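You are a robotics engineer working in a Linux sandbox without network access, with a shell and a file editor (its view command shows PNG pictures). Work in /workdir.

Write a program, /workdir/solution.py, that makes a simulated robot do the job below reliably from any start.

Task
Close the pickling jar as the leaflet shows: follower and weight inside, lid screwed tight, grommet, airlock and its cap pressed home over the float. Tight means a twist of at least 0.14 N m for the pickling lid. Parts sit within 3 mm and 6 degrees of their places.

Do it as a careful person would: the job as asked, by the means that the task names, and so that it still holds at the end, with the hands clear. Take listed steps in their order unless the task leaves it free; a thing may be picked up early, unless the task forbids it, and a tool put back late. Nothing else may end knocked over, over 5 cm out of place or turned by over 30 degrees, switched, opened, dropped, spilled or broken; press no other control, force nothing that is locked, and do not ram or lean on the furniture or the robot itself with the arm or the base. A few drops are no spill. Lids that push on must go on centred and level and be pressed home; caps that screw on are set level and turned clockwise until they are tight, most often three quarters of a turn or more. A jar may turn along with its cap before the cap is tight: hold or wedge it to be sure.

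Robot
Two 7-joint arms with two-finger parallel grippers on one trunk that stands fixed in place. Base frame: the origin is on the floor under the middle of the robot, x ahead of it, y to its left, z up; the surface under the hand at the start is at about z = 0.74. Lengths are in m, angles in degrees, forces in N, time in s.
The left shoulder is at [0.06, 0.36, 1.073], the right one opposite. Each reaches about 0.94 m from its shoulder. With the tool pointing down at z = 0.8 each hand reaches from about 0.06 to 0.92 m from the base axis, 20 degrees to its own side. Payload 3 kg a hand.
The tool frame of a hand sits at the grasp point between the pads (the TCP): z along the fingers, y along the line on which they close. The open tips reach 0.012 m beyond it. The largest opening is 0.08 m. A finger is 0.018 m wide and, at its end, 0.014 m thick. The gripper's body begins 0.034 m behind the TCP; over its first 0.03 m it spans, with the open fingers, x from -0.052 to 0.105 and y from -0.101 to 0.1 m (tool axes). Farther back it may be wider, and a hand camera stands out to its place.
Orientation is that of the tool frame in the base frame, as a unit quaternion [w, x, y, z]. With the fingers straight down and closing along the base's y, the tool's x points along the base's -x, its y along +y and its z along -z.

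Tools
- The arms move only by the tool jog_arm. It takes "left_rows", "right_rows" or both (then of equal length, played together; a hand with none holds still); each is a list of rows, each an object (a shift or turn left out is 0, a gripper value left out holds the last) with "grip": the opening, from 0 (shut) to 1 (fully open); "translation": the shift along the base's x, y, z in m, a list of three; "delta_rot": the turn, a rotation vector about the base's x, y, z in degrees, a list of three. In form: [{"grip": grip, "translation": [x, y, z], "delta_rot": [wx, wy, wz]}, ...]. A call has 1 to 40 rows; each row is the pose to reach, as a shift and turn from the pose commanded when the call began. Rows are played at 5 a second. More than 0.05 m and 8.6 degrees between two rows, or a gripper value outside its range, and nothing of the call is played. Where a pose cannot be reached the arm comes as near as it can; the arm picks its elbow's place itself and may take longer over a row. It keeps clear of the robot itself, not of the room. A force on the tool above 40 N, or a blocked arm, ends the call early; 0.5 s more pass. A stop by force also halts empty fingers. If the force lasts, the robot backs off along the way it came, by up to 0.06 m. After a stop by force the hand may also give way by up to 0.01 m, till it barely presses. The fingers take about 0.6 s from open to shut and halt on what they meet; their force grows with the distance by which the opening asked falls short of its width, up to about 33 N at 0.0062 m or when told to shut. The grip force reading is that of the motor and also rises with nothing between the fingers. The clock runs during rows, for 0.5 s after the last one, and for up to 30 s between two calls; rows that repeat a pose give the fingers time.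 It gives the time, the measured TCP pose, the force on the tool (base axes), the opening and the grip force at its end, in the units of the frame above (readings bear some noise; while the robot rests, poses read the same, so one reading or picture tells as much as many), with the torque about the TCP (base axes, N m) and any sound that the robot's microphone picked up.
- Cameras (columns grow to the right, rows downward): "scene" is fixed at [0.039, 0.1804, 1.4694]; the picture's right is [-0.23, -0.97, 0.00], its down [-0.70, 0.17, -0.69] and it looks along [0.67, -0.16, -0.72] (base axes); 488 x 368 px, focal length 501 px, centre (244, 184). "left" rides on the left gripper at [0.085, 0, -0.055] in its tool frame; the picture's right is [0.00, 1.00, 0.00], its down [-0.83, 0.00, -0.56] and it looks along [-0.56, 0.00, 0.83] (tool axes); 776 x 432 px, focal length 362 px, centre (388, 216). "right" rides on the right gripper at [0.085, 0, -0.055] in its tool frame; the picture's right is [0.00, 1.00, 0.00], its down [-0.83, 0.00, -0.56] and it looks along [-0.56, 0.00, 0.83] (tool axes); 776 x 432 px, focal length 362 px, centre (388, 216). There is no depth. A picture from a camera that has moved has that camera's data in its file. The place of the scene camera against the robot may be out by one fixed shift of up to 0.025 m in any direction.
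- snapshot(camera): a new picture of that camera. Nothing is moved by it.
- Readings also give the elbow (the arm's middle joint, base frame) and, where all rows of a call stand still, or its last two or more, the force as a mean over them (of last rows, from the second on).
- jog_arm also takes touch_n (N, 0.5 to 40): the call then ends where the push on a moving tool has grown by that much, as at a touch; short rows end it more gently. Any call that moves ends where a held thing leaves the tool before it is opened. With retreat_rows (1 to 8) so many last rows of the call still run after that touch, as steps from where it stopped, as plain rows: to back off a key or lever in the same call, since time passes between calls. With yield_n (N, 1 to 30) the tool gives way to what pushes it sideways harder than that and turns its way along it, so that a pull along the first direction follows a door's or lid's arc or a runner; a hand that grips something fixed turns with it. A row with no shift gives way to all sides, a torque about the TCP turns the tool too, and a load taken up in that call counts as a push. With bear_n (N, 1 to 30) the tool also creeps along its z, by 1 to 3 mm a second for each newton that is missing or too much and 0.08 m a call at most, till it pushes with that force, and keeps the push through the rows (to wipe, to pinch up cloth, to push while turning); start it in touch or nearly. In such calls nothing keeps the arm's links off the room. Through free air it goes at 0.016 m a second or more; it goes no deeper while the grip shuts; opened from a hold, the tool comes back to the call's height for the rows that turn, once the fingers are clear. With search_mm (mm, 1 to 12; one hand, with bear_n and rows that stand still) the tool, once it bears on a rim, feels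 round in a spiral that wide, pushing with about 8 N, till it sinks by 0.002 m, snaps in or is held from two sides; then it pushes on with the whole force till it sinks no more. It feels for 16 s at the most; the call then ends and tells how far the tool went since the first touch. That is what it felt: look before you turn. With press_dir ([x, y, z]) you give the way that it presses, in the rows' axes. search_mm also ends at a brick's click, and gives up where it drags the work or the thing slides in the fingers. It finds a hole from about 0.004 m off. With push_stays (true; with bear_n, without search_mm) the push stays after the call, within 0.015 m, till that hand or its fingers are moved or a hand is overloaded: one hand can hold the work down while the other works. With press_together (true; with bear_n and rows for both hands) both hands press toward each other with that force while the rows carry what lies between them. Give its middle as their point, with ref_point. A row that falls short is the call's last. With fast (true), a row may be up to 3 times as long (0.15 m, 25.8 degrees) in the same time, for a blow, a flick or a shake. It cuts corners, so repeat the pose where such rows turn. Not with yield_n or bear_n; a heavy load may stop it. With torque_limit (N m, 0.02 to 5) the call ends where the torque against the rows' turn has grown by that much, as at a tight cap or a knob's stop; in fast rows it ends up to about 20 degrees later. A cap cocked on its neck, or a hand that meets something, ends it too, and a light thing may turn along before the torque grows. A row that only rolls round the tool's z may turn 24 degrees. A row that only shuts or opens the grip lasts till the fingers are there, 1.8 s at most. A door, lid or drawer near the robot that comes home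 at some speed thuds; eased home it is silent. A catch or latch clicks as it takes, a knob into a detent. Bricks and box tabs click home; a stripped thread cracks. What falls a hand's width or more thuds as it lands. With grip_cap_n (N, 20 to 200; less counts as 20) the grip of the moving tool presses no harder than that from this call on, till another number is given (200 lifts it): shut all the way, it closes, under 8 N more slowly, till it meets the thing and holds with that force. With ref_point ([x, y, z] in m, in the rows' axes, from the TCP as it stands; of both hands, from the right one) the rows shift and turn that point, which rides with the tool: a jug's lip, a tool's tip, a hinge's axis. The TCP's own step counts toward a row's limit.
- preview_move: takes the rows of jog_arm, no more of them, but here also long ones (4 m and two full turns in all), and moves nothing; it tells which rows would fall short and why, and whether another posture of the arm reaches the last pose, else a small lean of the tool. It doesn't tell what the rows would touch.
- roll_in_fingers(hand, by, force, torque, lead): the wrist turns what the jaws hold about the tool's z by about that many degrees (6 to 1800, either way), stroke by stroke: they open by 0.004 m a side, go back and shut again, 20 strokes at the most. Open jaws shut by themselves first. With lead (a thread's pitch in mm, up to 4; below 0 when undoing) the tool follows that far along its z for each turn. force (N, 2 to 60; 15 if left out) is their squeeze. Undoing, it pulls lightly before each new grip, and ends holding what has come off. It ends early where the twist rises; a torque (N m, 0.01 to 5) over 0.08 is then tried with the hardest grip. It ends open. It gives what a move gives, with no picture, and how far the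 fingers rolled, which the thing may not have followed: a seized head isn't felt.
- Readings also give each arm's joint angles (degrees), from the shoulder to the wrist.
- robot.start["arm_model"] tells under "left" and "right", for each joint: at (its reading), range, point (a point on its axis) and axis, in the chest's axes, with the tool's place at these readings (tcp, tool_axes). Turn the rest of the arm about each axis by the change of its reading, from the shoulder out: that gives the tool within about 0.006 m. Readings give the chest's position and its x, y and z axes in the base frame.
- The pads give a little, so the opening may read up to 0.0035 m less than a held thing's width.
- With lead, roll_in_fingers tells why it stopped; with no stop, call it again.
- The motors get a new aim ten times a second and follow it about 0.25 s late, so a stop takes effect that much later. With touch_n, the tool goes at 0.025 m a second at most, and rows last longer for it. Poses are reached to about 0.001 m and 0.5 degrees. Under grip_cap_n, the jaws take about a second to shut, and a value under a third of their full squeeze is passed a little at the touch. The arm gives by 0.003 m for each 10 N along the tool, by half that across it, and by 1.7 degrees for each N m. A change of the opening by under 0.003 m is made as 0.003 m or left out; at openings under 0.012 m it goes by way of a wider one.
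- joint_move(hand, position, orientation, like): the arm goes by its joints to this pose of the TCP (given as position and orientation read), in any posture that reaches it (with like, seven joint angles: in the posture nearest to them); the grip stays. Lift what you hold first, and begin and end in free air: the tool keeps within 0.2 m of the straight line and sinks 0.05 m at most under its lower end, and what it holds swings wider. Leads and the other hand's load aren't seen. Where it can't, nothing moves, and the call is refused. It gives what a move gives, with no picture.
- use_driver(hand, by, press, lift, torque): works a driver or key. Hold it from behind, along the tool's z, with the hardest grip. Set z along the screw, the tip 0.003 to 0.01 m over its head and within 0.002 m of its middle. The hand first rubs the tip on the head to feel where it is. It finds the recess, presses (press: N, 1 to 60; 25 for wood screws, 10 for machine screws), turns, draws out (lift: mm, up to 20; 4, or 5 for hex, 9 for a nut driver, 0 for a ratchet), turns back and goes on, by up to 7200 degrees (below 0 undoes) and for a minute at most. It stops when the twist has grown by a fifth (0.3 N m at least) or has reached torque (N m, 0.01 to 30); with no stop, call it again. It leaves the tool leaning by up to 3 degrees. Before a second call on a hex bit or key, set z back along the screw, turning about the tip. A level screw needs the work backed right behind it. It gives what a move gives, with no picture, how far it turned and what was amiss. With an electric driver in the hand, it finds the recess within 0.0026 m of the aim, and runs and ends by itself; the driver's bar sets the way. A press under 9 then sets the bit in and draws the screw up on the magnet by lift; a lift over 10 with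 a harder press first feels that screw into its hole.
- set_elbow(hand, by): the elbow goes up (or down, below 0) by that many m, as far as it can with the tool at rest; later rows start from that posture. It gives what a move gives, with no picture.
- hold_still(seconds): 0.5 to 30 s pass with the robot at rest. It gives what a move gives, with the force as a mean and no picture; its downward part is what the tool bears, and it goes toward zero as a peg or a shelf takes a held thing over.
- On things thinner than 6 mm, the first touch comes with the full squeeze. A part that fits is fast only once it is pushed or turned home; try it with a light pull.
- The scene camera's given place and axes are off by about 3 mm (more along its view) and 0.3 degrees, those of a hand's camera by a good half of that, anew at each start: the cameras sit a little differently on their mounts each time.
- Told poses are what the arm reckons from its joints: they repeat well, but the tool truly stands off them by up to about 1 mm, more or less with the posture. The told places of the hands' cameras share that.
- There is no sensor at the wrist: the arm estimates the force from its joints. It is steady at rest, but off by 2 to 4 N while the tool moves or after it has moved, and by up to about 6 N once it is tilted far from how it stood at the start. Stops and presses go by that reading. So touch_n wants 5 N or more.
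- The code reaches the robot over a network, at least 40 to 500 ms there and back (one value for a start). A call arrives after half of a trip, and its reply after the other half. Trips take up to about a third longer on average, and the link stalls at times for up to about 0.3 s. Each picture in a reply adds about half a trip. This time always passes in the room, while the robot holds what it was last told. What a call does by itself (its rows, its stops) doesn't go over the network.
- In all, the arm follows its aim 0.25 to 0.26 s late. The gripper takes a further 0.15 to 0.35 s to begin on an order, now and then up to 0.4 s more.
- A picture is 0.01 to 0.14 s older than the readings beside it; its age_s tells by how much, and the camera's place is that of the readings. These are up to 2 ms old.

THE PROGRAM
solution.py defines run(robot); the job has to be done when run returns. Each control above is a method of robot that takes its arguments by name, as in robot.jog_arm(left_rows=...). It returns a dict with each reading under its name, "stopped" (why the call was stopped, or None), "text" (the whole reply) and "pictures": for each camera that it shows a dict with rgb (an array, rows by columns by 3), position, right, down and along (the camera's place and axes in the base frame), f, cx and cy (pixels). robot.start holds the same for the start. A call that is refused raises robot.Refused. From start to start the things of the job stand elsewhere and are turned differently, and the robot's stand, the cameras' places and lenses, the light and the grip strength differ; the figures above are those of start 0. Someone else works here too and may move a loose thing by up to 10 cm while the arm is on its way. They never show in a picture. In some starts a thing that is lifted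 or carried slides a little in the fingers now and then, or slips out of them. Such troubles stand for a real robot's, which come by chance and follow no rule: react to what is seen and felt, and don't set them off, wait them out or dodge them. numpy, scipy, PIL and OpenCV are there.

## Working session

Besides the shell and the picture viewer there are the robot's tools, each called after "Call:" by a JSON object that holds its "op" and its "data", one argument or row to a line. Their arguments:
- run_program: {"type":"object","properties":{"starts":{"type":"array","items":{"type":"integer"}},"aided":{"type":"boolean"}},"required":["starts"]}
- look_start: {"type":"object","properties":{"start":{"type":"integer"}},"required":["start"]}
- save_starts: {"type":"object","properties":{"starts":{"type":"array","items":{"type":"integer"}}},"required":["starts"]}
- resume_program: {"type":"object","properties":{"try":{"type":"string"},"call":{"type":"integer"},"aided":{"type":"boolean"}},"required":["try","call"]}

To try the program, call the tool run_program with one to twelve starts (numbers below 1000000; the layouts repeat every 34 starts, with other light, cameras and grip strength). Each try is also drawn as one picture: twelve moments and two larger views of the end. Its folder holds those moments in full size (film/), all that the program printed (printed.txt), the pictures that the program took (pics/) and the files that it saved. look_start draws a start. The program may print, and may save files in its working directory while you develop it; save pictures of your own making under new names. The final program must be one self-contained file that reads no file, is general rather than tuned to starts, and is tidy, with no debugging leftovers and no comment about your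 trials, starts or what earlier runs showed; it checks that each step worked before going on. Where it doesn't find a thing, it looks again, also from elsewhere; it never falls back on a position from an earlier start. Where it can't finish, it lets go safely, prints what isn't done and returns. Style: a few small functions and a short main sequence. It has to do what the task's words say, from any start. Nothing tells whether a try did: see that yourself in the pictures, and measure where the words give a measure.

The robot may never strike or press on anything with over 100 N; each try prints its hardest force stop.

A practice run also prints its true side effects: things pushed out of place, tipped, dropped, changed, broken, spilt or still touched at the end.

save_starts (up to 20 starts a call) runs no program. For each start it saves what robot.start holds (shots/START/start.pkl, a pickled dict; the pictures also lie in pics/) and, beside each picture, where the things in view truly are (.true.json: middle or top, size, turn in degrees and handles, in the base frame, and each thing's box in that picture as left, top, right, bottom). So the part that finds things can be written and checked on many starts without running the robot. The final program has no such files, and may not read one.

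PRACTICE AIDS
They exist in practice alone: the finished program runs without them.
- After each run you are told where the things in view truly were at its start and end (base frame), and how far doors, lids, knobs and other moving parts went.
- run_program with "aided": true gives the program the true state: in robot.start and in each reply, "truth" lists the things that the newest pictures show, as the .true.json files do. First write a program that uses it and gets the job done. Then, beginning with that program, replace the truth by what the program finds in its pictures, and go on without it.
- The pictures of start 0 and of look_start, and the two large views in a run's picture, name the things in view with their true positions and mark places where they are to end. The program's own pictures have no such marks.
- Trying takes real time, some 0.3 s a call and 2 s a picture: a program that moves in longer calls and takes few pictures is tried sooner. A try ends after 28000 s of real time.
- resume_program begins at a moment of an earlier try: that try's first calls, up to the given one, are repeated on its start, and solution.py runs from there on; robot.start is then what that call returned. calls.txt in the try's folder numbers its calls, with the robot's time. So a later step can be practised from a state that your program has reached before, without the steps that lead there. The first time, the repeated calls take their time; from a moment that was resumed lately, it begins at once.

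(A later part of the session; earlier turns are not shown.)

```bash
cd /workdir; for s in 12 8 17 29 3 21; do echo "== $s"; grep -nE '====|PRINT|REFUSED|^!!' runs/058_start$s/log.txt | cut -c1-230 | head -40; done
```

```text
== 12
93:==== CASE follower
123:==== TIPPED {'name': 'pickle follower', 'centre': [0.412, 0.149, 0.752], 'size': [0.044, 0.044, 0.03], 'yaw': -14.0, 'tilt': 122, 'foot_top_z': [0.722, 0.782]}
185:!! TROUBLE stand_up the fingers did not get down to the follower
186:==== FAILED follower the fingers did not get down to the follower {'name': 'pickle follower', 'centre': [0.412, 0.15, 0.752], 'size': [0.044, 0.044, 0.03], 'yaw': -15.0, 'tilt': 122, 'foot_top_z': [0.723, 0.782]}
249:!! TROUBLE stand_up the fingers did not get down to the follower
277:!! TROUBLE find_on_jar the follower is not to be seen
278:PRINT Trouble with the follower: the follower is not to be seen
342:!! TROUBLE stand_up the fingers did not get down to the follower
343:PRINT Trouble with the follower: the fingers did not get down to the follower
407:!! TROUBLE stand_up the fingers did not get down to the follower
408:PRINT Trouble with the follower: the fingers did not get down to the follower
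471:!! TROUBLE stand_up the fingers did not get down to the follower
472:PRINT Trouble with the follower: the fingers did not get down to the follower
536:!! TROUBLE stand_up the fingers did not get down to the follower
537:PRINT Trouble with the follower: the fingers did not get down to the follower
601:!! TROUBLE stand_up the fingers did not get down to the follower
602:PRINT Trouble with the follower: the fingers did not get down to the follower
664:!! TROUBLE stand_up the fingers did not get down to the follower
665:PRINT Trouble with the follower: the fingers did not get down to the follower
729:!! TROUBLE stand_up the fingers did not get down to the follower
730:PRINT Trouble with the follower: the fingers did not get down to the follower
792:!! TROUBLE stand_up the fingers did not get down to the follower
793:PRINT Trouble with the follower: the fingers did not get down to the follower
856:!! TROUBLE stand_up the fingers did not get down to the follower
857:PRINT Trouble with the follower: the fingers did not get down to the follower
864:PRINT done ['jar']
== 8
65:!! TROUBLE take the follower is not where it was
66:PRINT Trouble with the follower: the follower is not where it was
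142:!! TROUBLE take no hand can get at the follower
143:PRINT Trouble with the follower: no hand can get at the follower
187:!! TROUBLE take no hand can get at the follower
188:PRINT Trouble with the follower: no hand can get at the follower
231:!! TROUBLE take no hand can get at the follower
232:PRINT Trouble with the follower: no hand can get at the follower
275:!! TROUBLE take no hand can get at the follower
276:PRINT Trouble with the follower: no hand can get at the follower
319:!! TROUBLE take no hand can get at the follower
320:PRINT Trouble with the follower: no hand can get at the follower
363:!! TROUBLE take no hand can get at the follower
364:PRINT Trouble with the follower: no hand can get at the follower
407:!! TROUBLE take no hand can get at the follower
408:PRINT Trouble with the follower: no hand can get at the follower
451:!! TROUBLE take no hand can get at the follower
452:PRINT Trouble with the follower: no hand can get at the follower
495:!! TROUBLE take no hand can get at the follower
496:PRINT Trouble with the follower: no hand can get at the follower
503:PRINT done ['jar']
== 17
94:==== CASE follower
123:==== TIPPED {'name': 'pickle follower', 'centre': [0.711, -0.059, 0.752], 'size': [0.044, 0.044, 0.03], 'yaw': -148.0, 'tilt': 122, 'foot_top_z': [0.718, 0.786]}
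205:!! TROUBLE stand_up the fingers did not get down to the follower
206:==== FAILED follower the fingers did not get down to the follower {'name': 'pickle follower', 'centre': [0.712, -0.059, 0.752], 'size': [0.044, 0.044, 0.03], 'yaw': -147.0, 'tilt': 122, 'foot_top_z': [0.718, 0.786]}
289:!! TROUBLE stand_up the fingers did not get down to the follower
317:!! TROUBLE find_on_jar the follower is not to be seen
318:PRINT Trouble with the follower: the follower is not to be seen
400:!! TROUBLE stand_up the fingers did not get down to the follower
401:PRINT Trouble with the follower: the fingers did not get down to the follower
482:!! TROUBLE stand_up the fingers did not get down to the follower
483:PRINT Trouble with the follower: the fingers did not get down to the follower
566:!! TROUBLE stand_up the fingers did not get down to the follower
567:PRINT Trouble with the follower: the fingers did not get down to the follower
649:!! TROUBLE stand_up the fingers did not get down to the follower
650:PRINT Trouble with the follower: the fingers did not get down to the follower
732:!! TROUBLE stand_up the fingers did not get down to the follower
733:PRINT Trouble with the follower: the fingers did not get down to the follower
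815:!! TROUBLE stand_up the fingers did not get down to the follower
816:PRINT Trouble with the follower: the fingers did not get down to the follower
898:!! TROUBLE stand_up the fingers did not get down to the follower
899:PRINT Trouble with the follower: the fingers did not get down to the follower
980:!! TROUBLE stand_up the fingers did not get down to the follower
981:PRINT Trouble with the follower: the fingers did not get down to the follower
1064:!! TROUBLE stand_up the fingers did not get down to the follower
1065:PRINT Trouble with the follower: the fingers did not get down to the follower
1072:PRINT done ['jar']
== 29
504:==== CASE airlock
533:==== TIPPED {'name': 'airlock', 'centre': [0.595, -0.19, 0.756], 'size': [0.034, 0.034, 0.066], 'yaw': -134.0, 'tilt': 90, 'foot_top_z': [0.736, 0.777]}
767:==== RESULT airlock {'name': 'airlock', 'centre': [0.521, -0.039, 0.777], 'size': [0.034, 0.034, 0.066], 'yaw': -176.0, 'tilt': 0, 'foot_top_z': [0.744, 0.81]}
903:==== CASE cap
932:==== TIPPED {'name': 'airlock cap', 'centre': [0.579, -0.15, 0.746], 'size': [0.041, 0.041, 0.012], 'yaw': -112.0, 'tilt': 180, 'foot_top_z': [0.74, 0.752]}
1199:==== RESULT cap {'name': 'airlock cap', 'centre': [0.647, 0.039, 0.746], 'size': [0.041, 0.041, 0.012], 'yaw': -69.0, 'tilt': 0, 'foot_top_z': [0.74, 0.752]}
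1200:==== JAR 0.05248431120390529 left -152.32081040986557 80
1229:==== JAR MOVED to [ 0.75  -0.095  0.74 ] {'name': 'pickling jar', 'centre': [0.749, -0.096, 0.81], 'size': [0.084, 0.084, 0.14], 'yaw': -55.0, 'tilt': 0, 'foot_top_z': [0.74, 0.88]}
1336:PRINT done ['jar', 'follower', 'weight', 'lid', 'grommet', 'airlock', 'float', 'cap']
== 3
234:!! TROUBLE line_up the weight slipped out of the fingers
235:PRINT Trouble with the weight: the weight slipped out of the fingers
505:==== CASE grommet
533:!! TROUBLE feel_in the grommet slipped out of the fingers
534:==== FAILED grommet the grommet slipped out of the fingers {'name': 'rubber grommet', 'centre': [0.487, 0.08, 0.752], 'size': [0.026, 0.026, 0.018], 'yaw': 138.0, 'tilt': 73, 'foot_top_z': [0.733, 0.771]}
747:==== CASE airlock
776:==== TIPPED {'name': 'airlock', 'centre': [0.506, 0.051, 0.757], 'size': [0.034, 0.034, 0.066], 'yaw': -136.0, 'tilt': 90, 'foot_top_z': [0.733, 0.781]}
1006:==== RESULT airlock {'name': 'airlock', 'centre': [0.438, -0.087, 0.777], 'size': [0.034, 0.034, 0.066], 'yaw': 102.0, 'tilt': 0, 'foot_top_z': [0.744, 0.81]}
1092:==== CASE float
1121:==== TIPPED {'name': 'airlock float', 'centre': [0.491, 0.085, 0.75], 'size': [0.02, 0.02, 0.03], 'yaw': 145.0, 'tilt': 90, 'foot_top_z': [0.737, 0.763]}
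1315:==== RESULT float {'name': 'airlock float', 'centre': [0.479, 0.067, 0.755], 'size': [0.02, 0.02, 0.03], 'yaw': -49.0, 'tilt': 0, 'foot_top_z': [0.74, 0.77]}
1372:==== JAR 0.03940329157020257 left -119.44454611568443 80
1401:==== JAR MOVED to [0.69  0.025 0.74 ] {'name': 'pickling jar', 'centre': [0.69, 0.024, 0.81], 'size': [0.084, 0.084, 0.14], 'yaw': -162.0, 'tilt': 0, 'foot_top_z': [0.74, 0.88]}
1492:PRINT done ['jar', 'follower', 'weight', 'lid', 'grommet', 'airlock', 'float', 'cap']
== 21
354:==== CASE grommet
384:==== TIPPED {'name': 'rubber grommet', 'centre': [0.651, -0.021, 0.75], 'size': [0.026, 0.026, 0.018], 'yaw': -164.0, 'tilt': 54, 'foot_top_z': [0.731, 0.769]}
512:==== RESULT grommet {'name': 'rubber grommet', 'centre': [0.645, -0.037, 0.749], 'size': [0.026, 0.026, 0.018], 'yaw': -155.0, 'tilt': 0, 'foot_top_z': [0.74, 0.758]}
597:==== CASE airlock
626:==== TIPPED {'name': 'airlock', 'centre': [0.66, -0.02, 0.757], 'size': [0.034, 0.034, 0.066], 'yaw': 137.0, 'tilt': 90, 'foot_top_z': [0.736, 0.778]}
855:==== RESULT airlock {'name': 'airlock', 'centre': [0.465, -0.04, 0.777], 'size': [0.034, 0.034, 0.066], 'yaw': -129.0, 'tilt': 0, 'foot_top_z': [0.744, 0.81]}
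938:==== CASE float
967:==== TIPPED {'name': 'airlock float', 'centre': [0.65, -0.017, 0.75], 'size': [0.02, 0.02, 0.03], 'yaw': 147.0, 'tilt': 90, 'foot_top_z': [0.736, 0.764]}
1164:==== RESULT float {'name': 'airlock float', 'centre': [0.643, -0.038, 0.755], 'size': [0.02, 0.02, 0.03], 'yaw': 2.0, 'tilt': 0, 'foot_top_z': [0.74, 0.77]}
1165:==== JAR 0.05170683530351383 right 162.24973237838202 80
1194:==== JAR MOVED to [0.765 0.13  0.74 ] {'name': 'pickling jar', 'centre': [0.764, 0.129, 0.81], 'size': [0.084, 0.084, 0.14], 'yaw': -90.0, 'tilt': 0, 'foot_top_z': [0.74, 0.88]}
1335:PRINT done ['jar', 'follower', 'weight', 'lid', 'grommet', 'airlock', 'float', 'cap']
```

```bash
cd /workdir; sed -n 93,250p runs/058_start12/log.txt | cut -c1-250
```

```text
==== CASE follower
>> take follower gap 34 left yaw -45 tilt -20
#48 105.3 r [0.5594, 0.0202, 1.0297] yaw -133.3 tilt -0.1,-0.0 F [0.4, 0.2, -0.8] Tz 0.01 w 0.08 g 0.1 E [0.25, -0.32, 1.34] J [-10, 25, 54, 103, -22, 64, -175] 
#49 107.0 r [0.512, -0.0155, 1.0943] yaw -133.3 tilt -0.0,0.1 F [-0.7, 0.9, -0.7] Tz 0.22 w 0.08 g 0.0 E [0.15, -0.32, 1.38] J [-23, 5, 62, 112, -5, 66, -186] 
#50 112.0 r [0.2498, -0.4205, 1.3033] yaw 0.1 tilt -0.2,-0.0 F [0.4, 0.7, -0.4] Tz -0.09 w 0.08 g 0.0 E [-0.16, -0.29, 1.31] J [-17, -58, 0, 130, 0, 109, -17] SWING
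#51 114.9 l [0.634, 0.1414, 1.1052] yaw -44.6 tilt -19.9,-0.0 F [-0.7, -1.1, 0.4] Tz 0.05 w 0.08 g 0.0 E [0.14, 0.33, 1.39] J [22, 1, -3, 117, 12, 44, -33] SWING
#52 117.1 l [0.793, 0.124, 1.0301] yaw -45.1 tilt -20.0,-0.1 F [0.8, -0.5, 0.8] Tz 0.04 w 0.0276 g 0.0 E [0.29, 0.28, 1.29] J [21, 33, -6, 82, 17, 48, -38] 
#53 126.3 l [0.7935, 0.1233, 0.8221] yaw -45.2 tilt -20.1,-0.0 F [1.1, -0.7, -0.7] Tz 0.08 w 0.0276 g 0.0 E [0.34, 0.26, 1.21] J [19, 51, -2, 84, 23, 29, -46] {'touch_n': 15}
#55 snap 
     match follower x1 s12 [0.7943 0.1215 0.74  ] d [ 0.  -1.6  0. ] lean 0.0 clar 1.28 col 0.84 | truth err [ 0.3 -0.5  0. ] tilt 0
#56 130.9 l [0.7933, 0.1229, 0.7837] yaw -44.6 tilt -20.0,0.0 F [0.7, -1.1, 1.6] Tz 0.12 w 0.0276 g 0.1 E [0.35, 0.26, 1.18] J [19, 56, -2, 82, 23, 26, -46] {'touch_n': 7}
#57 132.2 l [0.7942, 0.1219, 0.778] yaw -44.6 tilt -20.2,-0.1 F [1.5, -0.3, 0.7] Tz 0.07 w 0.0276 g 0.0 E [0.35, 0.26, 1.18] J [19, 56, -1, 81, 23, 26, -46] {'touch_n': 7}
#58 133.3 l [0.7925, 0.1221, 0.7738] yaw -45.1 tilt -19.6,0.2 F [-0.1, -0.5, -0.5] Tz 0.26 w 0.0276 g 0.1 E [0.35, 0.26, 1.18] J [19, 57, -2, 81, 23, 26, -46] {'touch_n': 7}
#59 134.3 l [0.7941, 0.1227, 0.7717] yaw -44.6 tilt -20.0,0.0 F [0.0, -0.6, 0.8] Tz 0.25 w 0.0276 g 0.2 E [0.35, 0.26, 1.17] J [19, 57, -1, 81, 23, 26, -46] {'touch_n': 7}
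#60 136.6 l [0.7941, 0.1228, 0.7717] yaw -44.6 tilt -20.0,0.0 F [-0.1, -0.5, 0.8] Tz 0.25 w 0.0112 g 17.4 E [0.35, 0.26, 1.18] J [19, 57, -1, 81, 23, 26, -46] {'grip_cap_n': 20}
#61 137.9 l [0.794, 0.1227, 0.7867] yaw -44.6 tilt -20.2,-0.1 F [0.1, -1.0, 0.7] Tz 0.11 w 0.0112 g 17.1 E [0.35, 0.26, 1.19] J [19, 55, -1, 82, 23, 26, -46] 
>> set_down
#62 140.2 l [0.7941, 0.1228, 0.9123] yaw -44.6 tilt -20.0,0.0 F [-0.4, -0.7, 0.0] Tz 0.19 w 0.0112 g 17.6 E [0.32, 0.27, 1.25] J [20, 42, -4, 86, 20, 36, -42] 
#63 144.3 l [0.4053, 0.1451, 0.913] yaw -121.9 tilt 59.6,-0.1 F [1.6, -0.8, -1.7] Tz 0.09 w 0.0112 g 17.5 E [0.13, 0.26, 1.37] J [57, 8, -4, 142, -57, 73, -30] 
#64 149.4 l [0.4049, 0.1449, 0.8078] yaw -121.9 tilt 59.6,-0.1 F [1.3, 0.7, -1.9] Tz 0.06 w 0.0112 g 17.4 E [0.18, 0.19, 1.33] J [58, 25, -6, 138, -60, 65, -19] {'touch_n': 15}
#66 snap 
     match follower x1 s6 [0.4206 0.1711 0.8015] d [-0.3  0.3  0.6] lean -0.7 clar 0.95 col 0.36 | truth err [-1.2 -0.4  0.4] tilt 80
>> feel_in
#67 154.6 l [0.4051, 0.1452, 0.7815] yaw -122.0 tilt 60.0,0.2 F [2.5, 0.2, -1.3] Tz 0.04 w 0.0112 g 17.5 E [0.19, 0.17, 1.31] J [58, 30, -6, 136, -61, 63, -16] {'touch_n': 7}
#68 155.8 l [0.4046, 0.1446, 0.7762] yaw -121.9 tilt 59.6,-0.1 F [1.5, -0.3, -0.9] Tz 0.12 w 0.0112 g 16.9 E [0.19, 0.17, 1.3] J [58, 30, -6, 136, -61, 63, -16] {'touch_n': 7}
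#69 156.9 l [0.4053, 0.1452, 0.7731] yaw -121.9 tilt 59.6,-0.1 F [2.0, -1.0, -0.5] Tz 0.12 w 0.0112 g 17.2 E [0.19, 0.17, 1.3] J [58, 31, -6, 135, -61, 63, -16] {'touch_n': 7}
#70 158.0 l [0.4048, 0.1448, 0.7702] yaw -121.9 tilt 59.6,-0.1 F [0.7, 0.3, -0.6] Tz -0.08 w 0.0112 g 17.2 E [0.19, 0.17, 1.3] J [58, 31, -6, 135, -61, 62, -16] {'touch_n': 7}
#71 159.5 l [0.4045, 0.1439, 0.7669] yaw -122.0 tilt 59.4,0.4 F [0.4, -0.8, 2.1] Tz 0.01 w 0.0112 g 17.2 E [0.19, 0.16, 1.3] J [58, 32, -6, 135, -62, 62, -15] {'touch_n': 6}
#72 161.6 l [0.4045, 0.1439, 0.7669] yaw -121.9 tilt 59.3,0.3 F [0.9, 0.1, -1.8] Tz -0.06 w 0.0253 g 0.0 E [0.19, 0.16, 1.3] J [58, 32, -6, 135, -62, 62, -15] {'grip_cap_n': 200}
#73 163.4 l [0.4048, 0.1452, 0.7999] yaw -121.9 tilt 59.4,-0.1 F [1.6, -0.9, -3.3] Tz 0.04 w 0.0253 g 0.1 E [0.18, 0.18, 1.32] J [58, 26, -6, 137, -60, 64, -19] 
==== TIPPED {'name': 'pickle follower', 'centre': [0.412, 0.149, 0.752], 'size': [0.044, 0.044, 0.03], 'yaw': -14.0, 'tilt': 122, 'foot_top_z': [0.722, 0.782]}
>> recover
#74 165.2 l [0.4048, 0.1452, 0.7997] yaw -121.9 tilt 59.3,-0.3 F [1.5, -1.8, -2.2] Tz -0.03 w 0.0391 g 0.1 E [0.18, 0.18, 1.32] J [58, 26, -6, 137, -60, 64, -19] {'grip_cap_n': 200}
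#75 167.1 l [0.4048, 0.1449, 0.8356] yaw -121.9 tilt 59.0,0.1 F [0.8, -0.7, -2.3] Tz -0.11 w 0.0391 g 0.1 E [0.17, 0.21, 1.34] J [57, 20, -6, 140, -59, 66, -22] 
#76 170.2 l [0.4053, 0.1444, 1.0284] yaw -122.0 tilt 59.5,-0.1 F [1.5, -0.7, -2.4] Tz 0.02 w 0.0391 g 0.2 E [0.09, 0.33, 1.4] J [57, -7, -2, 141, -53, 84, -42] 
#77 172.8 l [0.4052, 0.1448, 1.0289] yaw -122.0 tilt 59.4,-0.0 F [2.0, -0.3, -1.9] Tz 0.02 w 0.08 g 0.1 E [0.09, 0.33, 1.4] J [57, -7, -2, 141, -53, 84, -42] {'grip_cap_n': 200}
#78 174.3 l [0.3544, 0.1763, 1.0956] yaw -122.1 tilt 59.4,-0.1 F [1.3, -0.9, -0.7] Tz 0.03 w 0.08 g 0.2 E [0.04, 0.4, 1.4] J [62, -23, -2, 147, -50, 93, -47] 
#79 177.3 l [0.4001, 0.0195, 1.2002] yaw -15.0 tilt 10.1,-0.1 F [-0.2, 0.1, -0.1] Tz -0.05 w 0.08 g 0.1 E [0.09, 0.34, 1.4] J [49, -9, -6, 108, 4, 90, 28] SWING
#81 snap 
#82 182.1 l [0.42, 0.0397, 1.2003] yaw -89.9 tilt 21.8,-0.1 F [-0.2, 0.1, 0.0] Tz -0.04 w 0.08 g 0.0 E [0.1, 0.31, 1.39] J [36, -4, 12, 103, -14, 98, -42] SWING
#84 snap 
#85 186.6 l [0.6406, 0.0204, 1.1699] yaw -90.0 tilt 21.9,0.1 F [0.5, 0.9, -1.4] Tz -0.03 w 0.08 g 0.1 E [0.25, 0.2, 1.28] J [48, 36, -20, 54, -8, 103, -61] SWING
#87 snap 
#88 191.1 l [0.62, 0.1499, 1.1698] yaw -140.3 tilt 15.2,0.1 F [0.4, -0.7, -0.2] Tz 0.0 w 0.08 g 0.0 E [0.14, 0.32, 1.39] J [34, 2, -10, 104, -14, 68, -111] SWING
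#90 snap 
     leaflet (array([ 0.633, -0.173]), array([-0.17364818,  0.98480775]))
     match float x4 s12 [0.3946 0.04   0.74  ] d [-1.4 -0.   0. ] lean 0.0 clar 1.35 col 0.79 | truth err [0.6 1.  0. ] tilt 0
     match cap x4 s12 [0.5229 0.1948 0.74  ] d [0.9 1.8 0. ] lean 0.0 clar 1.58 col 0.87 | truth err [0.9 1.8 0.2] tilt 0
     match grommet x4 s12 [ 0.4065 -0.1098  0.74  ] d [-1.5  0.2  0. ] lean 0.0 clar 1.23 col 0.69 | truth err [0.5 1.2 0. ] tilt 0
     match lid x4 s12 [ 0.7356 -0.0813  0.74  ] d [ 3.6 -1.3  0. ] lean 0.0 clar 0.90 col 0.85 | truth err [0.6 0.7 0. ] tilt 0
     match weight x4 s12 [0.6974 0.1467 0.74  ] d [ 1.4 -1.3  0. ] lean 0.0 clar 1.30 col 0.71 | truth err [1.4 1.7 0. ] tilt 0
     match jar x4 s35 [0.5765 0.0381 0.74  ] d [ 0.5 -1.9  0. ] lean 0.0 clar 0.53 col 0.72 | truth err [0.5 0.1 0. ] tilt 0
     match jar+follower@108 x4 s35 [0.5765 0.038  0.74  ] d [ 0.5 -2.   0. ] lean 0.0 clar 0.44 col 0.72 | truth err [ 0.5 -0.   0. ] tilt 0
     match jar+follower@111 x4 s35 [0.5765 0.0381 0.74  ] d [ 0.5 -1.9  0. ] lean 0.0 clar 0.44 col 0.72 | truth err [0.5 0.1 0. ] tilt 0
     match jar+follower@114 x4 s35 [0.5764 0.0381 0.74  ] d [ 0.4 -1.9  0. ] lean 0.0 clar 0.45 col 0.72 | truth err [0.4 0.1 0. ] tilt 0
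     match airlock x4 s12 [ 0.4084 -0.0423  0.744 ] d [ 0.4 -1.3  0. ] lean 0.0 clar 0.95 col 0.58 | truth err [1.4 0.7 0. ] tilt 0
     match follower x4 s12 [0.4157 0.1537 0.74  ] d [ 4.7 -6.3  0. ] lean 0.0 clar 0.43 col 0.55 | truth err [3.7 4.7 3. ] tilt 122
>> inspect follower
     seek follower x4 [0.414 0.16  0.75 ] truth {'name': 'pickle follower', 'centre': [0.412, 0.149, 0.752], 'size': [0.044, 0.044, 0.03], 'yaw': -14.0, 'tilt': 122, 'foot_top_z': [0.722, 0.782]}
>> look_round follower
#91 206.3 l [0.4144, 0.1601, 1.0926] yaw 141.4 tilt 0.1,-0.1 F [0.4, 0.2, 0.0] Tz 0.15 w 0.08 g 0.2 E [0.04, 0.45, 1.39] J [56, -28, -24, 141, -12, 65, -179] SWING
#92 207.8 l [0.4134, 0.1599, 1.0307] yaw 141.5 tilt -0.1,-0.1 F [-0.2, -0.4, 0.1] Tz 0.12 w 0.0281 g 0.1 E [0.06, 0.43, 1.39] J [56, -24, -26, 148, -12, 55, -179] 
#93 216.7 l [0.4141, 0.1601, 0.8292] yaw 141.9 tilt 0.1,0.1 F [-0.3, -0.2, 0.2] Tz 0.12 w 0.0281 g 0.0 E [0.15, 0.28, 1.37] J [58, 8, -26, 155, 12, 18, -197] {'touch_n': 15}
#95 snap 
#96 221.0 l [0.4138, 0.1603, 1.0304] yaw 141.9 tilt 0.1,0.1 F [0.0, -0.8, -1.1] Tz -0.04 w 0.0281 g 0.0 E [0.06, 0.43, 1.39] J [57, -24, -27, 148, -13, 55, -178] 
#97 222.5 l [0.3624, 0.1894, 1.0965] yaw 141.8 tilt 0.2,-0.1 F [-0.6, 0.5, 0.0] Tz 0.08 w 0.0281 g 0.1 E [-0.0, 0.5, 1.36] J [54, -41, -22, 150, -15, 69, -175] 
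#98 225.7 l [0.4137, 0.1596, 1.0928] yaw -122.3 tilt 0.1,-0.2 F [0.2, -0.3, -0.7] Tz 0.07 w 0.0281 g 0.1 E [0.04, 0.45, 1.39] J [57, -28, -25, 141, -13, 66, -82] SWING
#99 227.2 l [0.4147, 0.1607, 1.0303] yaw -122.4 tilt -0.2,0.1 F [-0.1, 0.5, 0.7] Tz 0.14 w 0.0281 g 0.0 E [0.06, 0.43, 1.39] J [57, -24, -27, 148, -13, 55, -83] 
#100 236.2 l [0.4137, 0.1597, 0.8297] yaw -122.9 tilt 0.0,-0.3 F [0.8, 0.6, 1.6] Tz 0.16 w 0.0281 g 0.1 E [0.15, 0.28, 1.38] J [59, 8, -27, 155, 11, 19, -102] {'touch_n': 15}
#102 snap 
#103 240.4 l [0.4136, 0.1604, 1.0303] yaw -122.9 tilt 0.2,0.5 F [-0.4, -0.6, 0.0] Tz 0.01 w 0.0281 g 0.0 E [0.06, 0.44, 1.39] J [58, -25, -28, 148, -14, 55, -82] 
#104 241.9 l [0.3618, 0.189, 1.0963] yaw -122.9 tilt 0.1,0.1 F [0.2, -1.3, 1.4] Tz 0.16 w 0.0281 g 0.1 E [0.0, 0.5, 1.36] J [56, -41, -23, 150, -16, 70, -79] 
#105 244.6 l [0.4145, 0.1599, 1.0936] yaw -26.2 tilt 0.1,0.1 F [0.6, 1.2, 1.0] Tz 0.12 w 0.0281 g 0.1 E [-0.02, 0.33, 1.39] J [3, -28, 24, 141, 12, 66, -7] SWING
#106 246.1 l [0.4135, 0.1601, 1.03] yaw -26.8 tilt -0.1,-0.2 F [0.3, -0.6, -0.1] Tz 0.11 w 0.0281 g 0.0 E [-0.0, 0.33, 1.39] J [3, -24, 25, 148, 13, 55, -7] 
#107 255.0 l [0.4138, 0.1597, 0.829] yaw -26.3 tilt -0.3,0.2 F [-0.4, -0.8, 1.8] Tz 0.11 w 0.0281 g 0.0 E [0.18, 0.32, 1.38] J [1, 8, 26, 155, -12, 18, 12] {'touch_n': 15}
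#109 snap 
#110 259.2 l [0.4135, 0.1601, 1.0295] yaw -26.3 tilt -0.3,0.1 F [1.6, -0.2, -0.4] Tz 0.12 w 0.0281 g 0.0 E [-0.0, 0.32, 1.39] J [2, -24, 27, 148, 13, 55, -7] 
#111 260.7 l [0.3619, 0.1892, 1.0957] yaw -26.2 tilt -0.1,0.0 F [0.0, -0.5, 0.1] Tz 0.0 w 0.0281 g 0.0 E [-0.09, 0.34, 1.36] J [5, -41, 21, 150, 15, 69, -10] 
#112 264.0 l [0.4141, 0.16, 1.0931] yaw 69.6 tilt 0.2,-0.1 F [-0.3, -0.1, 0.9] Tz -0.04 w 0.0281 g 0.0 E [-0.03, 0.32, 1.38] J [-2, -30, 28, 141, 15, 66, 86] SWING
#113 265.5 l [0.4136, 0.1604, 1.0302] yaw 69.6 tilt -0.2,0.3 F [0.3, -0.5, -0.9] Tz 0.08 w 0.0281 g 0.0 E [-0.01, 0.31, 1.39] J [-2, -25, 31, 147, 15, 56, 87] 
#114 274.4 l [0.4142, 0.1595, 0.8294] yaw 69.5 tilt 0.1,-0.1 F [-0.6, -0.9, 0.8] Tz -0.04 w 0.0281 g 0.1 E [0.18, 0.33, 1.38] J [-6, 9, 32, 154, -15, 18, 110] {'touch_n': 15}
#116 snap 
     seek follower x4 [0.414 0.157 0.76 ] truth {'name': 'pickle follower', 'centre': [0.412, 0.149, 0.752], 'size': [0.044, 0.044, 0.03], 'yaw': -14.0, 'tilt': 122, 'foot_top_z': [0.722, 0.782]}
     fallen [-0.22 -0.81 -0.54]
     match follower x4 s0 [0.4154 0.1617 0.761 ] d [ 1.8  0.1 -4.7] lean 0.0 clar 1.01 col 0.67 | truth err [0.1 0.6 0.9] tilt 122
>> stand_up follower
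#117 298.4 l [0.4142, 0.16, 1.0303] yaw 69.5 tilt 0.2,-0.1 F [0.5, -0.4, -0.1] Tz 0.1 w 0.0281 g 0.1 E [-0.01, 0.31, 1.39] J [-4, -26, 33, 148, 17, 56, 86] 
#118 299.8 l [0.3623, 0.1891, 1.0967] yaw 69.5 tilt 0.2,-0.3 F [0.0, -0.4, 0.6] Tz 0.07 w 0.0281 g 0.0 E [-0.1, 0.32, 1.36] J [0, -42, 26, 150, 18, 70, 82] 
#119 304.3 l [0.4276, 0.2138, 1.1058] yaw -103.6 tilt 20.1,0.3 F [0.2, -0.3, -0.6] Tz 0.07 w 0.0281 g 0.0 E [0.02, 0.42, 1.39] J [43, -26, -12, 139, -25, 75, -62] SWING
#120 306.0 l [0.4102, 0.1437, 1.0296] yaw -103.4 tilt 20.0,-0.2 F [0.5, -0.1, 0.3] Tz 0.17 w 0.0281 g 0.1 E [0.06, 0.37, 1.4] J [46, -16, -7, 141, -22, 65, -53] 
#121 315.7 l [0.4105, 0.1435, 0.8071] yaw -103.4 tilt 19.9,-0.1 F [1.2, 0.2, 0.7] Tz 0.02 w 0.0281 g 0.0 E [0.18, 0.26, 1.36] J [44, 14, -8, 146, -32, 32, -39] {'touch_n': 15}
#122 318.1 l [0.4113, 0.1411, 0.7848] yaw -103.3 tilt 20.0,0.2 F [-1.0, -2.9, 8.0] Tz 0.05 w 0.0184 g 0.5 E [0.19, 0.24, 1.35] J [46, 18, -11, 145, -33, 28, -37] {'touch_n': 7} stopped in row 8 (left hand): the force on the tool changed by as much as
!! TROUBLE stand_up the fingers did not get down to the follower
==== FAILED follower the fingers did not get down to the follower {'name': 'pickle follower', 'centre': [0.412, 0.15, 0.752], 'size': [0.044, 0.044, 0.03], 'yaw': -15.0, 'tilt': 122, 'foot_top_z': [0.723, 0.782]}
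>> recover
#123 319.4 l [0.4104, 0.143, 0.7815] yaw -103.3 tilt 20.1,0.2 F [0.5, -0.6, -0.2] Tz -0.13 w 0.0321 g 0.0 E [0.2, 0.24, 1.35] J [46, 19, -11, 145, -34, 28, -36] {'grip_cap_n': 200}
#124 321.3 l [0.4108, 0.143, 0.8169] yaw -103.6 tilt 19.9,-0.2 F [0.4, 0.8, -0.3] Tz -0.04 w 0.0321 g 0.1 E [0.17, 0.26, 1.36] J [46, 13, -10, 147, -31, 32, -40] 
#125 323.8 l [0.4104, 0.1433, 1.0306] yaw -103.8 tilt 19.8,-0.1 F [0.4, 0.2, -1.2] Tz -0.06 w 0.0321 g 0.0 E [0.06, 0.37, 1.4] J [45, -16, -6, 141, -22, 65, -53] 
#126 325.4 l [0.4106, 0.1434, 1.0303] yaw -103.6 tilt 19.9,-0.2 F [0.2, 0.1, -1.2] Tz -0.08 w 0.0798 g 0.0 E [0.06, 0.37, 1.4] J [45, -16, -6, 141, -22, 65, -53] {'grip_cap_n': 200}
#127 327.7 l [0.3601, 0.1747, 1.0961] yaw -103.6 tilt 19.9,-0.2 F [1.2, -0.1, -0.9] Tz 0.0 w 0.0798 g 0.1 E [0.01, 0.43, 1.39] J [48, -31, -6, 144, -21, 77, -54] 
#128 330.8 l [0.4009, 0.0196, 1.2] yaw -14.9 tilt 9.9,0.2 F [-0.7, 0.9, -0.6] Tz 0.03 w 0.0798 g 0.2 E [0.08, 0.34, 1.4] J [41, -9, 2, 108, 5, 90, 28] SWING
#130 snap 
#131 336.3 l [0.4201, 0.0398, 1.1999] yaw -90.1 tilt 22.1,-0.1 F [0.6, 0.8, 0.1] Tz 0.02 w 0.0798 g 0.1 E [0.1, 0.31, 1.39] J [33, -4, 15, 103, -14, 98, -43] SWING
#133 snap 
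#134 340.8 l [0.6406, 0.0198, 1.1694] yaw -89.8 tilt 22.0,-0.1 F [1.3, -0.8, 0.0] Tz 0.02 w 0.0798 g 0.1 E [0.25, 0.2, 1.28] J [48, 36, -20, 53, -7, 104, -61] SWING
#136 snap 
#137 345.2 l [0.6198, 0.1499, 1.1702] yaw -139.9 tilt 15.1,0.2 F [0.2, -1.2, 1.6] Tz -0.05 w 0.0798 g 0.0 E [0.15, 0.32, 1.39] J [32, 2, -8, 104, -14, 68, -111] SWING
#139 snap 
     leaflet (array([ 0.633, -0.173]), array([-0.17364818,  0.98480775]))
     match float x4 s12 [0.3947 0.0397 0.74  ] d [-1.3 -0.3  0. ] lean 0.0 clar 1.34 col 0.77 | truth err [0.7 0.7 0. ] tilt 0
     match cap x4 s12 [0.5227 0.1946 0.74  ] d [0.7 1.6 0. ] lean 0.0 clar 1.64 col 0.88 | truth err [0.7 1.6 0.2] tilt 0
     match grommet x4 s12 [ 0.4066 -0.1099  0.74  ] d [-1.4  0.1  0. ] lean 0.0 clar 1.23 col 0.69 | truth err [0.6 1.1 0. ] tilt 0
     match lid x4 s12 [ 0.7357 -0.0814  0.74  ] d [ 3.7 -1.4  0. ] lean 0.0 clar 0.96 col 0.83 | truth err [0.7 0.6 0. ] tilt 0
     match weight x4 s12 [0.6974 0.1465 0.74  ] d [ 1.4 -1.5  0. ] lean 0.0 clar 1.30 col 0.71 | truth err [1.4 1.5 0. ] tilt 0
     match jar x4 s35 [0.5765 0.0381 0.74  ] d [ 0.5 -1.9  0. ] lean 0.0 clar 0.54 col 0.72 | truth err [0.5 0.1 0. ] tilt 0
     match jar+follower@108 x4 s35 [0.5767 0.038  0.74  ] d [ 0.7 -2.   0. ] lean 0.0 clar 0.46 col 0.72 | truth err [ 0.7 -0.   0. ] tilt 0
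     match jar+follower@111 x4 s35 [0.5764 0.0381 0.74  ] d [ 0.4 -1.9  0. ] lean 0.0 clar 0.46 col 0.72 | truth err [0.4 0.1 0. ] tilt 0
     match jar+follower@114 x4 s35 [0.5764 0.038  0.74  ] d [ 0.4 -2.   0. ] lean 0.0 clar 0.46 col 0.72 | truth err [0.4 0.  0. ] tilt 0
     match airlock x4 s12 [ 0.4084 -0.0423  0.744 ] d [ 0.4 -1.3  0. ] lean 0.0 clar 0.93 col 0.59 | truth err [1.4 0.7 0. ] tilt 0
     match follower x4 s12 [0.4143 0.156  0.74  ] d [ 3.3 -7.   0. ] lean 0.0 clar 0.43 col 0.57 | truth err [2.3 4.  3. ] tilt 122
>> inspect follower
     seek follower x4 [0.414 0.16  0.755] truth {'name': 'pickle follower', 'centre': [0.412, 0.152, 0.752], 'size': [0.044, 0.044, 0.03], 'yaw': -14.0, 'tilt': 122, 'foot_top_z': [0.722, 0.782]}
>> look_round follower
#140 360.6 l [0.4141, 0.1597, 1.0926] yaw 141.5 tilt 0.1,0.2 F [0.4, 0.8, 1.2] Tz 0.08 w 0.0798 g 0.2 E [0.04, 0.45, 1.39] J [56, -28, -24, 141, -12, 65, -179] SWING
#141 362.5 l [0.4139, 0.1606, 1.0306] yaw 141.5 tilt -0.1,-0.2 F [0.1, -0.6, -0.3] Tz 0.02 w 0.0279 g 0.0 E [0.06, 0.43, 1.39] J [56, -24, -26, 148, -13, 55, -179] 
#142 371.2 l [0.4138, 0.16, 0.8339] yaw 141.5 tilt -0.1,-0.2 F [-0.1, -0.1, 0.5] Tz 0.15 w 0.0279 g 0.1 E [0.15, 0.28, 1.38] J [58, 7, -26, 155, 9, 19, -195] {'touch_n': 15}
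#144 snap 
#145 375.4 l [0.4139, 0.1603, 1.0308] yaw 141.5 tilt -0.0,0.3 F [0.2, -0.7, -0.6] Tz 0.02 w 0.0279 g 0.0 E [0.06, 0.43, 1.39] J [57, -24, -27, 148, -13, 55, -179] 
#146 376.9 l [0.3616, 0.1893, 1.0961] yaw 141.6 tilt 0.1,-0.1 F [-0.2, 0.1, 0.1] Tz -0.02 w 0.0279 g 0.0 E [-0.0, 0.5, 1.36] J [54, -41, -21, 150, -15, 69, -176] 
#147 380.2 l [0.4144, 0.1602, 1.0927] yaw -122.2 tilt 0.1,-0.2 F [0.0, 0.6, 0.3] Tz 0.01 w 0.0279 g 0.0 E [0.04, 0.45, 1.39] J [57, -28, -25, 141, -13, 66, -82] SWING
#148 381.6 l [0.4137, 0.16, 1.0299] yaw -122.8 tilt -0.2,0.1 F [-0.9, -1.0, 0.5] Tz 0.12 w 0.0279 g 0.0 E [0.06, 0.43, 1.39] J [57, -24, -27, 148, -13, 55, -83] 
#149 390.3 l [0.4137, 0.1604, 0.8348] yaw -122.3 tilt 0.2,0.3 F [0.3, -0.3, 1.5] Tz 0.15 w 0.0279 g 0.1 E [0.15, 0.28, 1.38] J [59, 7, -28, 155, 10, 19, -100] {'touch_n': 15}
#151 snap 
#152 394.5 l [0.4137, 0.1601, 1.0304] yaw -122.4 tilt 0.2,-0.3 F [0.1, -0.7, -0.7] Tz 0.07 w 0.0279 g 0.2 E [0.06, 0.44, 1.39] J [58, -24, -28, 147, -14, 56, -82] 
#153 395.9 l [0.3621, 0.189, 1.0965] yaw -122.3 tilt 0.1,0.1 F [0.2, -0.6, 0.7] Tz 0.11 w 0.0279 g 0.2 E [0.0, 0.5, 1.36] J [56, -41, -23, 150, -16, 70, -78] 
#154 398.8 l [0.4145, 0.1605, 1.0927] yaw -26.2 tilt -0.0,-0.1 F [-0.5, -0.7, -0.3] Tz 0.16 w 0.0279 g 0.1 E [-0.02, 0.33, 1.39] J [3, -28, 24, 141, 12, 65, -7] SWING
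#155 400.2 l [0.4137, 0.1596, 1.0302] yaw -26.5 tilt -0.0,-0.1 F [0.7, -0.2, 0.8] Tz 0.04 w 0.0279 g 0.0 E [-0.0, 0.33, 1.39] J [3, -24, 26, 148, 12, 55, -7] 
#156 408.9 l [0.4132, 0.1597, 0.8342] yaw -26.5 tilt -0.0,-0.1 F [0.9, 0.5, 0.2] Tz 0.05 w 0.0279 g 0.0 E [0.17, 0.32, 1.38] J [0, 7, 27, 155, -10, 19, 10] {'touch_n': 15}
#158 snap 
#159 413.4 l [0.4139, 0.1598, 1.0303] yaw -26.8 tilt 0.0,0.6 F [-1.0, -0.5, -1.1] Tz 0.01 w 0.0279 g 0.0 E [-0.0, 0.32, 1.39] J [2, -24, 27, 148, 12, 55, -7] 
#160 414.9 l [0.3619, 0.1893, 1.096] yaw -26.8 tilt -0.2,-0.2 F [-0.6, 0.0, -0.2] Tz -0.08 w 0.0279 g 0.0 E [-0.09, 0.34, 1.36] J [6, -40, 21, 150, 15, 69, -10] 
#161 418.3 l [0.414, 0.1596, 1.0936] yaw 69.8 tilt 0.1,0.1 F [0.2, -0.8, 0.5] Tz -0.04 w 0.0279 g 0.1 E [-0.03, 0.32, 1.38] J [-2, -29, 28, 141, 15, 66, 87] SWING
#162 419.8 l [0.414, 0.1606, 1.0293] yaw 69.4 tilt -0.2,0.0 F [-0.9, -1.1, 1.3] Tz 0.11 w 0.0279 g 0.0 E [-0.01, 0.32, 1.39] J [-2, -25, 31, 148, 15, 55, 87] 
#163 428.5 l [0.4141, 0.1591, 0.8347] yaw 69.4 tilt -0.2,0.0 F [-0.2, 0.9, 0.1] Tz -0.07 w 0.0279 g 0.0 E [0.17, 0.33, 1.38] J [-7, 8, 34, 155, -13, 20, 108] {'touch_n': 15}
#165 snap 
     seek follower x4 [0.414 0.157 0.755] truth {'name': 'pickle follower', 'centre': [0.412, 0.152, 0.752], 'size': [0.044, 0.044, 0.03], 'yaw': -14.0, 'tilt': 122, 'foot_top_z': [0.722, 0.782]}
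     fallen [-0.22 -0.81 -0.54]
     match follower x4 s0 [0.4151 0.164  0.7614] d [-1.5 -0.8 -9.4] lean 0.0 clar 1.02 col 0.68 | truth err [-0.2 -0.1  1.2] tilt 122
>> stand_up follower
#166 450.2 l [0.4138, 0.1601, 1.0299] yaw 69.4 tilt 0.1,-0.2 F [0.0, -0.2, 0.2] Tz 0.15 w 0.0279 g 0.1 E [-0.01, 0.31, 1.39] J [-4, -26, 33, 148, 17, 56, 86] 
#167 451.7 l [0.3617, 0.1886, 1.0961] yaw 69.2 tilt 0.1,-0.1 F [0.4, -0.2, -0.8] Tz 0.08 w 0.0279 g 0.0 E [-0.1, 0.32, 1.36] J [0, -42, 26, 150, 18, 70, 82] 
#168 455.1 l [0.2499, 0.4195, 1.3031] yaw 0.0 tilt -0.1,0.1 F [0.2, -0.4, -1.0] Tz -0.04 w 0.0279 g 0.0 E [-0.16, 0.3, 1.31] J [-17, -59, 0, 130, 0, 109, -17] SWING
#169 458.3 r [0.4108, 0.1713, 1.1121] yaw 64.1 tilt -24.8,0.0 F [-0.6, 0.4, -0.8] Tz -0.01 w 0.08 g 0.1 E [0.11, -0.28, 1.38] J [52, 3, 4, 118, 5, 35, -12] SWING
#170 459.8 r [0.4095, 0.1458, 1.0301] yaw 64.6 tilt -25.0,0.0 F [0.4, 0.9, -0.7] Tz 0.03 w 0.0283 g 0.0 E [0.12, -0.27, 1.38] J [51, 5, 4, 127, 9, 23, -17] 
#171 469.5 r [0.4097, 0.1453, 0.8079] yaw 64.6 tilt -25.0,0.0 F [0.1, 0.5, 0.8] Tz 0.08 w 0.0283 g 0.1 E [0.21, -0.17, 1.29] J [48, 33, 10, 126, 19, -4, -29] {'touch_n': 15}
#172 471.8 r [0.4097, 0.1462, 0.7838] yaw 64.3 tilt -25.1,-0.1 F [-0.1, 0.2, -0.1] Tz 0.03 w 0.0283 g 0.0 E [0.22, -0.16, 1.28] J [47, 37, 11, 125, 19, -7, -29] {'touch_n': 7} stopped in row 7 (right hand): the force on the tool changed by as much as
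!! TROUBLE stand_up the fingers did not get down to the follower
>> install follower
```

```bash
cd /workdir; grep -l "stand_up follower" runs/*/log.txt; for f in $(grep -l "stand_up follower" runs/*/log.txt | grep -v 058); do echo "== $f"; grep -A14 -B2 "stand_up follower" $f | cut -c1-170 | head -40; done | head -150
```

```text
runs/058_start12/log.txt
runs/058_start17/log.txt
```

```bash
cd /workdir; sed -n 190,207p runs/058_start17/log.txt | cut -c1-330; sed -n 276,290p runs/058_start17/log.txt | cut -c1-330; sed -n 55,70p runs/058_start8/log.txt | cut -c1-250; grep -h "slipped\|no longer in" runs/*/log.txt | grep '^!!' | awk '{for(i=1;i<=NF;i++) if($i=="the"){print $(i+1); break}}' | sort | uniq -c
```

```text
#122 255.3 r [0.6627, -0.0845, 1.0936] yaw 117.6 tilt 0.0,-0.2 F [0.7, 1.1, -0.7] Tz -0.05 w 0.028 g 0.0 E [0.23, -0.29, 1.34] J [22, 20, 3, 89, -1, 72, -92] 
#123 258.3 r [0.5597, -0.1307, 1.0929] yaw -146.6 tilt 0.2,0.2 F [-0.1, 0.9, 1.1] Tz 0.04 w 0.028 g 0.0 E [0.13, -0.33, 1.39] J [18, -1, 7, 116, 0, 64, -189] SWING
#124 260.3 r [0.7175, -0.0593, 1.0295] yaw -146.1 tilt -0.0,-0.3 F [-0.1, 0.7, 0.4] Tz -0.04 w 0.028 g 0.0 E [0.28, -0.26, 1.29] J [23, 34, 2, 75, 0, 70, -189] 
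#125 268.7 r [0.7172, -0.0588, 0.8349] yaw -146.2 tilt -0.3,0.3 F [0.7, 1.1, 0.6] Tz 0.07 w 0.028 g 0.1 E [0.32, -0.24, 1.23] J [24, 47, 2, 83, -2, 50, -188] {'touch_n': 15}
#127 snap 
     seek follower x4 [ 0.717 -0.059  0.755] truth {'name': 'pickle follower', 'centre': [0.711, -0.059, 0.752], 'size': [0.044, 0.044, 0.03], 'yaw': -148.0, 'tilt': 122, 'foot_top_z': [0.718, 0.786]}
     fallen [-0.81  0.22 -0.54]
     match follower x4 s0 [ 0.7232 -0.0621  0.7603] d [-0.7  1.4 -8.6] lean 0.0 clar 0.96 col 0.70 | truth err [0.1 0.2 0.1] tilt 122
>> stand_up follower
#128 290.2 r [0.7162, -0.0594, 1.0298] yaw -146.6 tilt -0.2,-0.2 F [-0.4, 1.2, 0.9] Tz 0.02 w 0.028 g 0.1 E [0.28, -0.26, 1.29] J [23, 34, 2, 76, -1, 71, -188] 
#129 291.4 r [0.6623, -0.0843, 1.0928] yaw -146.6 tilt -0.1,-0.1 F [0.3, 1.2, -0.1] Tz 0.11 w 0.028 g 0.1 E [0.23, -0.29, 1.34] J [22, 20, 3, 89, -1, 72, -188] 
#130 293.4 r [0.6273, -0.1406, 1.1058] yaw 168.9 tilt 20.1,-0.2 F [0.1, 1.2, -0.7] Tz -0.13 w 0.028 g 0.2 E [0.14, -0.32, 1.39] J [25, 1, -2, 117, -16, 46, -136] SWING
#131 295.0 r [0.7056, -0.0571, 1.0293] yaw 169.3 tilt 19.7,0.1 F [0.2, 0.8, 1.2] Tz -0.1 w 0.028 g 0.1 E [0.24, -0.27, 1.33] J [24, 24, 3, 97, -19, 45, -131] 
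#132 304.4 r [0.7046, -0.0573, 0.8067] yaw 169.3 tilt 20.2,0.3 F [-1.6, 1.3, 1.1] Tz -0.06 w 0.028 g 0.0 E [0.31, -0.23, 1.24] J [28, 44, -3, 99, -26, 23, -120] {'touch_n': 15}
#133 306.4 r [0.7047, -0.0573, 0.7836] yaw 169.1 tilt 20.1,-0.1 F [-1.3, 0.8, 1.3] Tz -0.12 w 0.028 g 0.1 E [0.32, -0.23, 1.23] J [28, 47, -3, 98, -27, 21, -119] {'touch_n': 7} stopped in row 7 (right hand): the force on the tool changed by as much as was asked; the commanded pose now lies on the row's line, as far along as the 
!! TROUBLE stand_up the fingers did not get down to the follower
==== FAILED follower the fingers did not get down to the follower {'name': 'pickle follower', 'centre': [0.712, -0.059, 0.752], 'size': [0.044, 0.044, 0.03], 'yaw': -147.0, 'tilt': 122, 'foot_top_z': [0.718, 0.786]}
>> recover
#185 439.1 r [0.7172, -0.0588, 0.8358] yaw -146.5 tilt 0.0,0.0 F [0.9, 0.0, 1.9] Tz 0.09 w 0.028 g 0.0 E [0.32, -0.24, 1.23] J [24, 47, 1, 83, -1, 50, -188] {'touch_n': 15}
#187 snap 
     seek follower x4 [ 0.717 -0.059  0.755] truth {'name': 'pickle follower', 'centre': [0.712, -0.059, 0.752], 'size': [0.044, 0.044, 0.03], 'yaw': -147.0, 'tilt': 122, 'foot_top_z': [0.718, 0.786]}
     fallen [-0.81  0.22 -0.54]
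     match follower x4 s0 [ 0.7235 -0.0617  0.7601] d [-0.5  0.9 -8.6] lean 0.0 clar 0.98 col 0.69 | truth err [-0.7  0.6 -0.1] tilt 122
>> stand_up follower
#188 461.7 r [0.7175, -0.059, 1.0295] yaw -146.5 tilt 0.3,-0.5 F [-1.6, 0.2, -0.5] Tz 0.07 w 0.028 g 0.1 E [0.28, -0.26, 1.29] J [23, 34, 1, 76, 0, 70, -189] 
#189 463.0 r [0.6624, -0.0839, 1.0935] yaw -146.2 tilt 0.3,0.3 F [-0.5, 2.4, 0.6] Tz 0.05 w 0.028 g 0.0 E [0.23, -0.29, 1.34] J [23, 20, 2, 89, -1, 71, -189] 
#190 467.8 r [0.2494, -0.4195, 1.3026] yaw -0.2 tilt -0.2,0.1 F [1.7, 1.3, 0.2] Tz -0.02 w 0.028 g 0.0 E [-0.16, -0.29, 1.31] J [-17, -59, 0, 130, 0, 109, -17] SWING
#191 470.4 l [0.6065, 0.039, 1.1118] yaw -15.0 tilt -25.1,0.2 F [2.0, 0.9, 0.6] Tz -0.04 w 0.08 g 0.0 E [0.14, 0.31, 1.38] J [21, 2, 10, 118, -12, 37, 25] SWING
#192 472.2 l [0.7054, -0.0565, 1.0306] yaw -14.7 tilt -24.8,-0.2 F [1.5, 0.0, 0.1] Tz -0.07 w 0.028 g 0.1 E [0.26, 0.24, 1.3] J [29, 31, 6, 89, -17, 38, 30] 
#193 481.7 l [0.7051, -0.0566, 0.8072] yaw -14.7 tilt -25.0,-0.2 F [2.8, -0.7, -0.4] Tz 0.07 w 0.028 g 0.0 E [0.31, 0.2, 1.21] J [33, 51, -1, 89, -22, 17, 38] {'touch_n': 15}
#194 483.8 l [0.7051, -0.057, 0.7845] yaw -14.9 tilt -25.6,0.3 F [0.9, 0.9, 6.1] Tz -0.17 w 0.0182 g 0.0 E [0.31, 0.19, 1.19] J [34, 54, -3, 87, -23, 15, 39] {'touch_n': 7} stopped in row 8 (left hand): the force on the tool changed by as much as was asked; the commanded pose now lies on the row's line, as far along as the tool 
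!! TROUBLE stand_up the fingers did not get down to the follower
>> install follower
>> shift follower gap 15 left yaw -19 tilt -20
>> take follower gap 15 left yaw -19 tilt -20
#38 78.8 r [0.7779, -0.0967, 1.0303] yaw 20.4 tilt -12.1,-0.2 F [0.6, -0.9, -1.1] Tz 0.04 w 0.0675 g 0.1 E [0.29, -0.28, 1.28] J [19, 35, 2, 78, -1, 55, 0] 
#39 80.1 r [0.7216, -0.1175, 1.0935] yaw 20.4 tilt -12.4,0.3 F [-0.2, -0.8, -0.7] Tz -0.1 w 0.0675 g 0.1 E [0.24, -0.3, 1.34] J [18, 20, 2, 91, 0, 56, 0] 
#40 83.1 r [0.2493, -0.4197, 1.3032] yaw 0.2 tilt -0.1,0.1 F [-0.5, -0.2, 0.7] Tz 0.06 w 0.0675 g 0.1 E [-0.16, -0.29, 1.31] J [-17, -59, 0, 130, 0, 109, -17] SWING
#41 85.5 l [0.6476, 0.1602, 1.1048] yaw -18.7 tilt -19.8,-0.0 F [-1.5, 1.6, 2.2] Tz -0.05 w 0.08 g 0.1 E [0.15, 0.33, 1.39] J [15, 2, 4, 118, 0, 41, 0] SWING
#42 87.8 l [0.857, 0.09, 1.0306] yaw -18.7 tilt -20.0,0.0 F [-1.3, 0.3, 0.2] Tz -0.05 w 0.0281 g 0.1 E [0.34, 0.27, 1.21] J [18, 50, 1, 55, -1, 55, 0] 
#43 96.8 l [0.8575, 0.0894, 0.8221] yaw -18.7 tilt -20.2,0.1 F [-0.8, -2.9, 2.2] Tz 0.11 w 0.0281 g 0.1 E [0.36, 0.26, 1.13] J [18, 66, 1, 58, -1, 36, 0] {'touch_n': 15}
#45 snap 
     match follower x1 s12 [0.8605 0.0772 0.74  ] d [  2.  -11.7   0. ] lean 0.0 clar 0.10 col 0.00 | truth err [-62.5 -40.8   0. ] tilt 0
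!! TROUBLE take the follower is not where it was
PRINT Trouble with the follower: the follower is not where it was
>> recover
#46 99.2 l [0.8575, 0.0894, 0.8221] yaw -18.7 tilt -20.2,0.1 F [-0.6, -3.0, 2.1] Tz 0.12 w 0.0421 g 0.0 E [0.36, 0.26, 1.13] J [18, 66, 1, 58, -1, 36, 0] {'grip_cap_n': 200}
#47 100.8 l [0.8575, 0.0889, 0.8564] yaw -18.7 tilt -20.1,0.0 F [0.0, 0.5, -1.2] Tz -0.08 w 0.0421 g 0.1 E [0.36, 0.26, 1.15] J [18, 62, 1, 60, -1, 38, 0] 
#48 102.6 l [0.8575, 0.089, 1.0302] yaw -18.7 tilt -20.1,0.0 F [0.4, 1.1, 1.3] Tz -0.02 w 0.0421 g 0.1 E [0.34, 0.27, 1.21] J [18, 50, 1, 54, -1, 55, 0] 
      1 airlock
      2 cap
      5 float
      2 follower
     15 grommet
      1 jar
     10 lid
      7 weight
```

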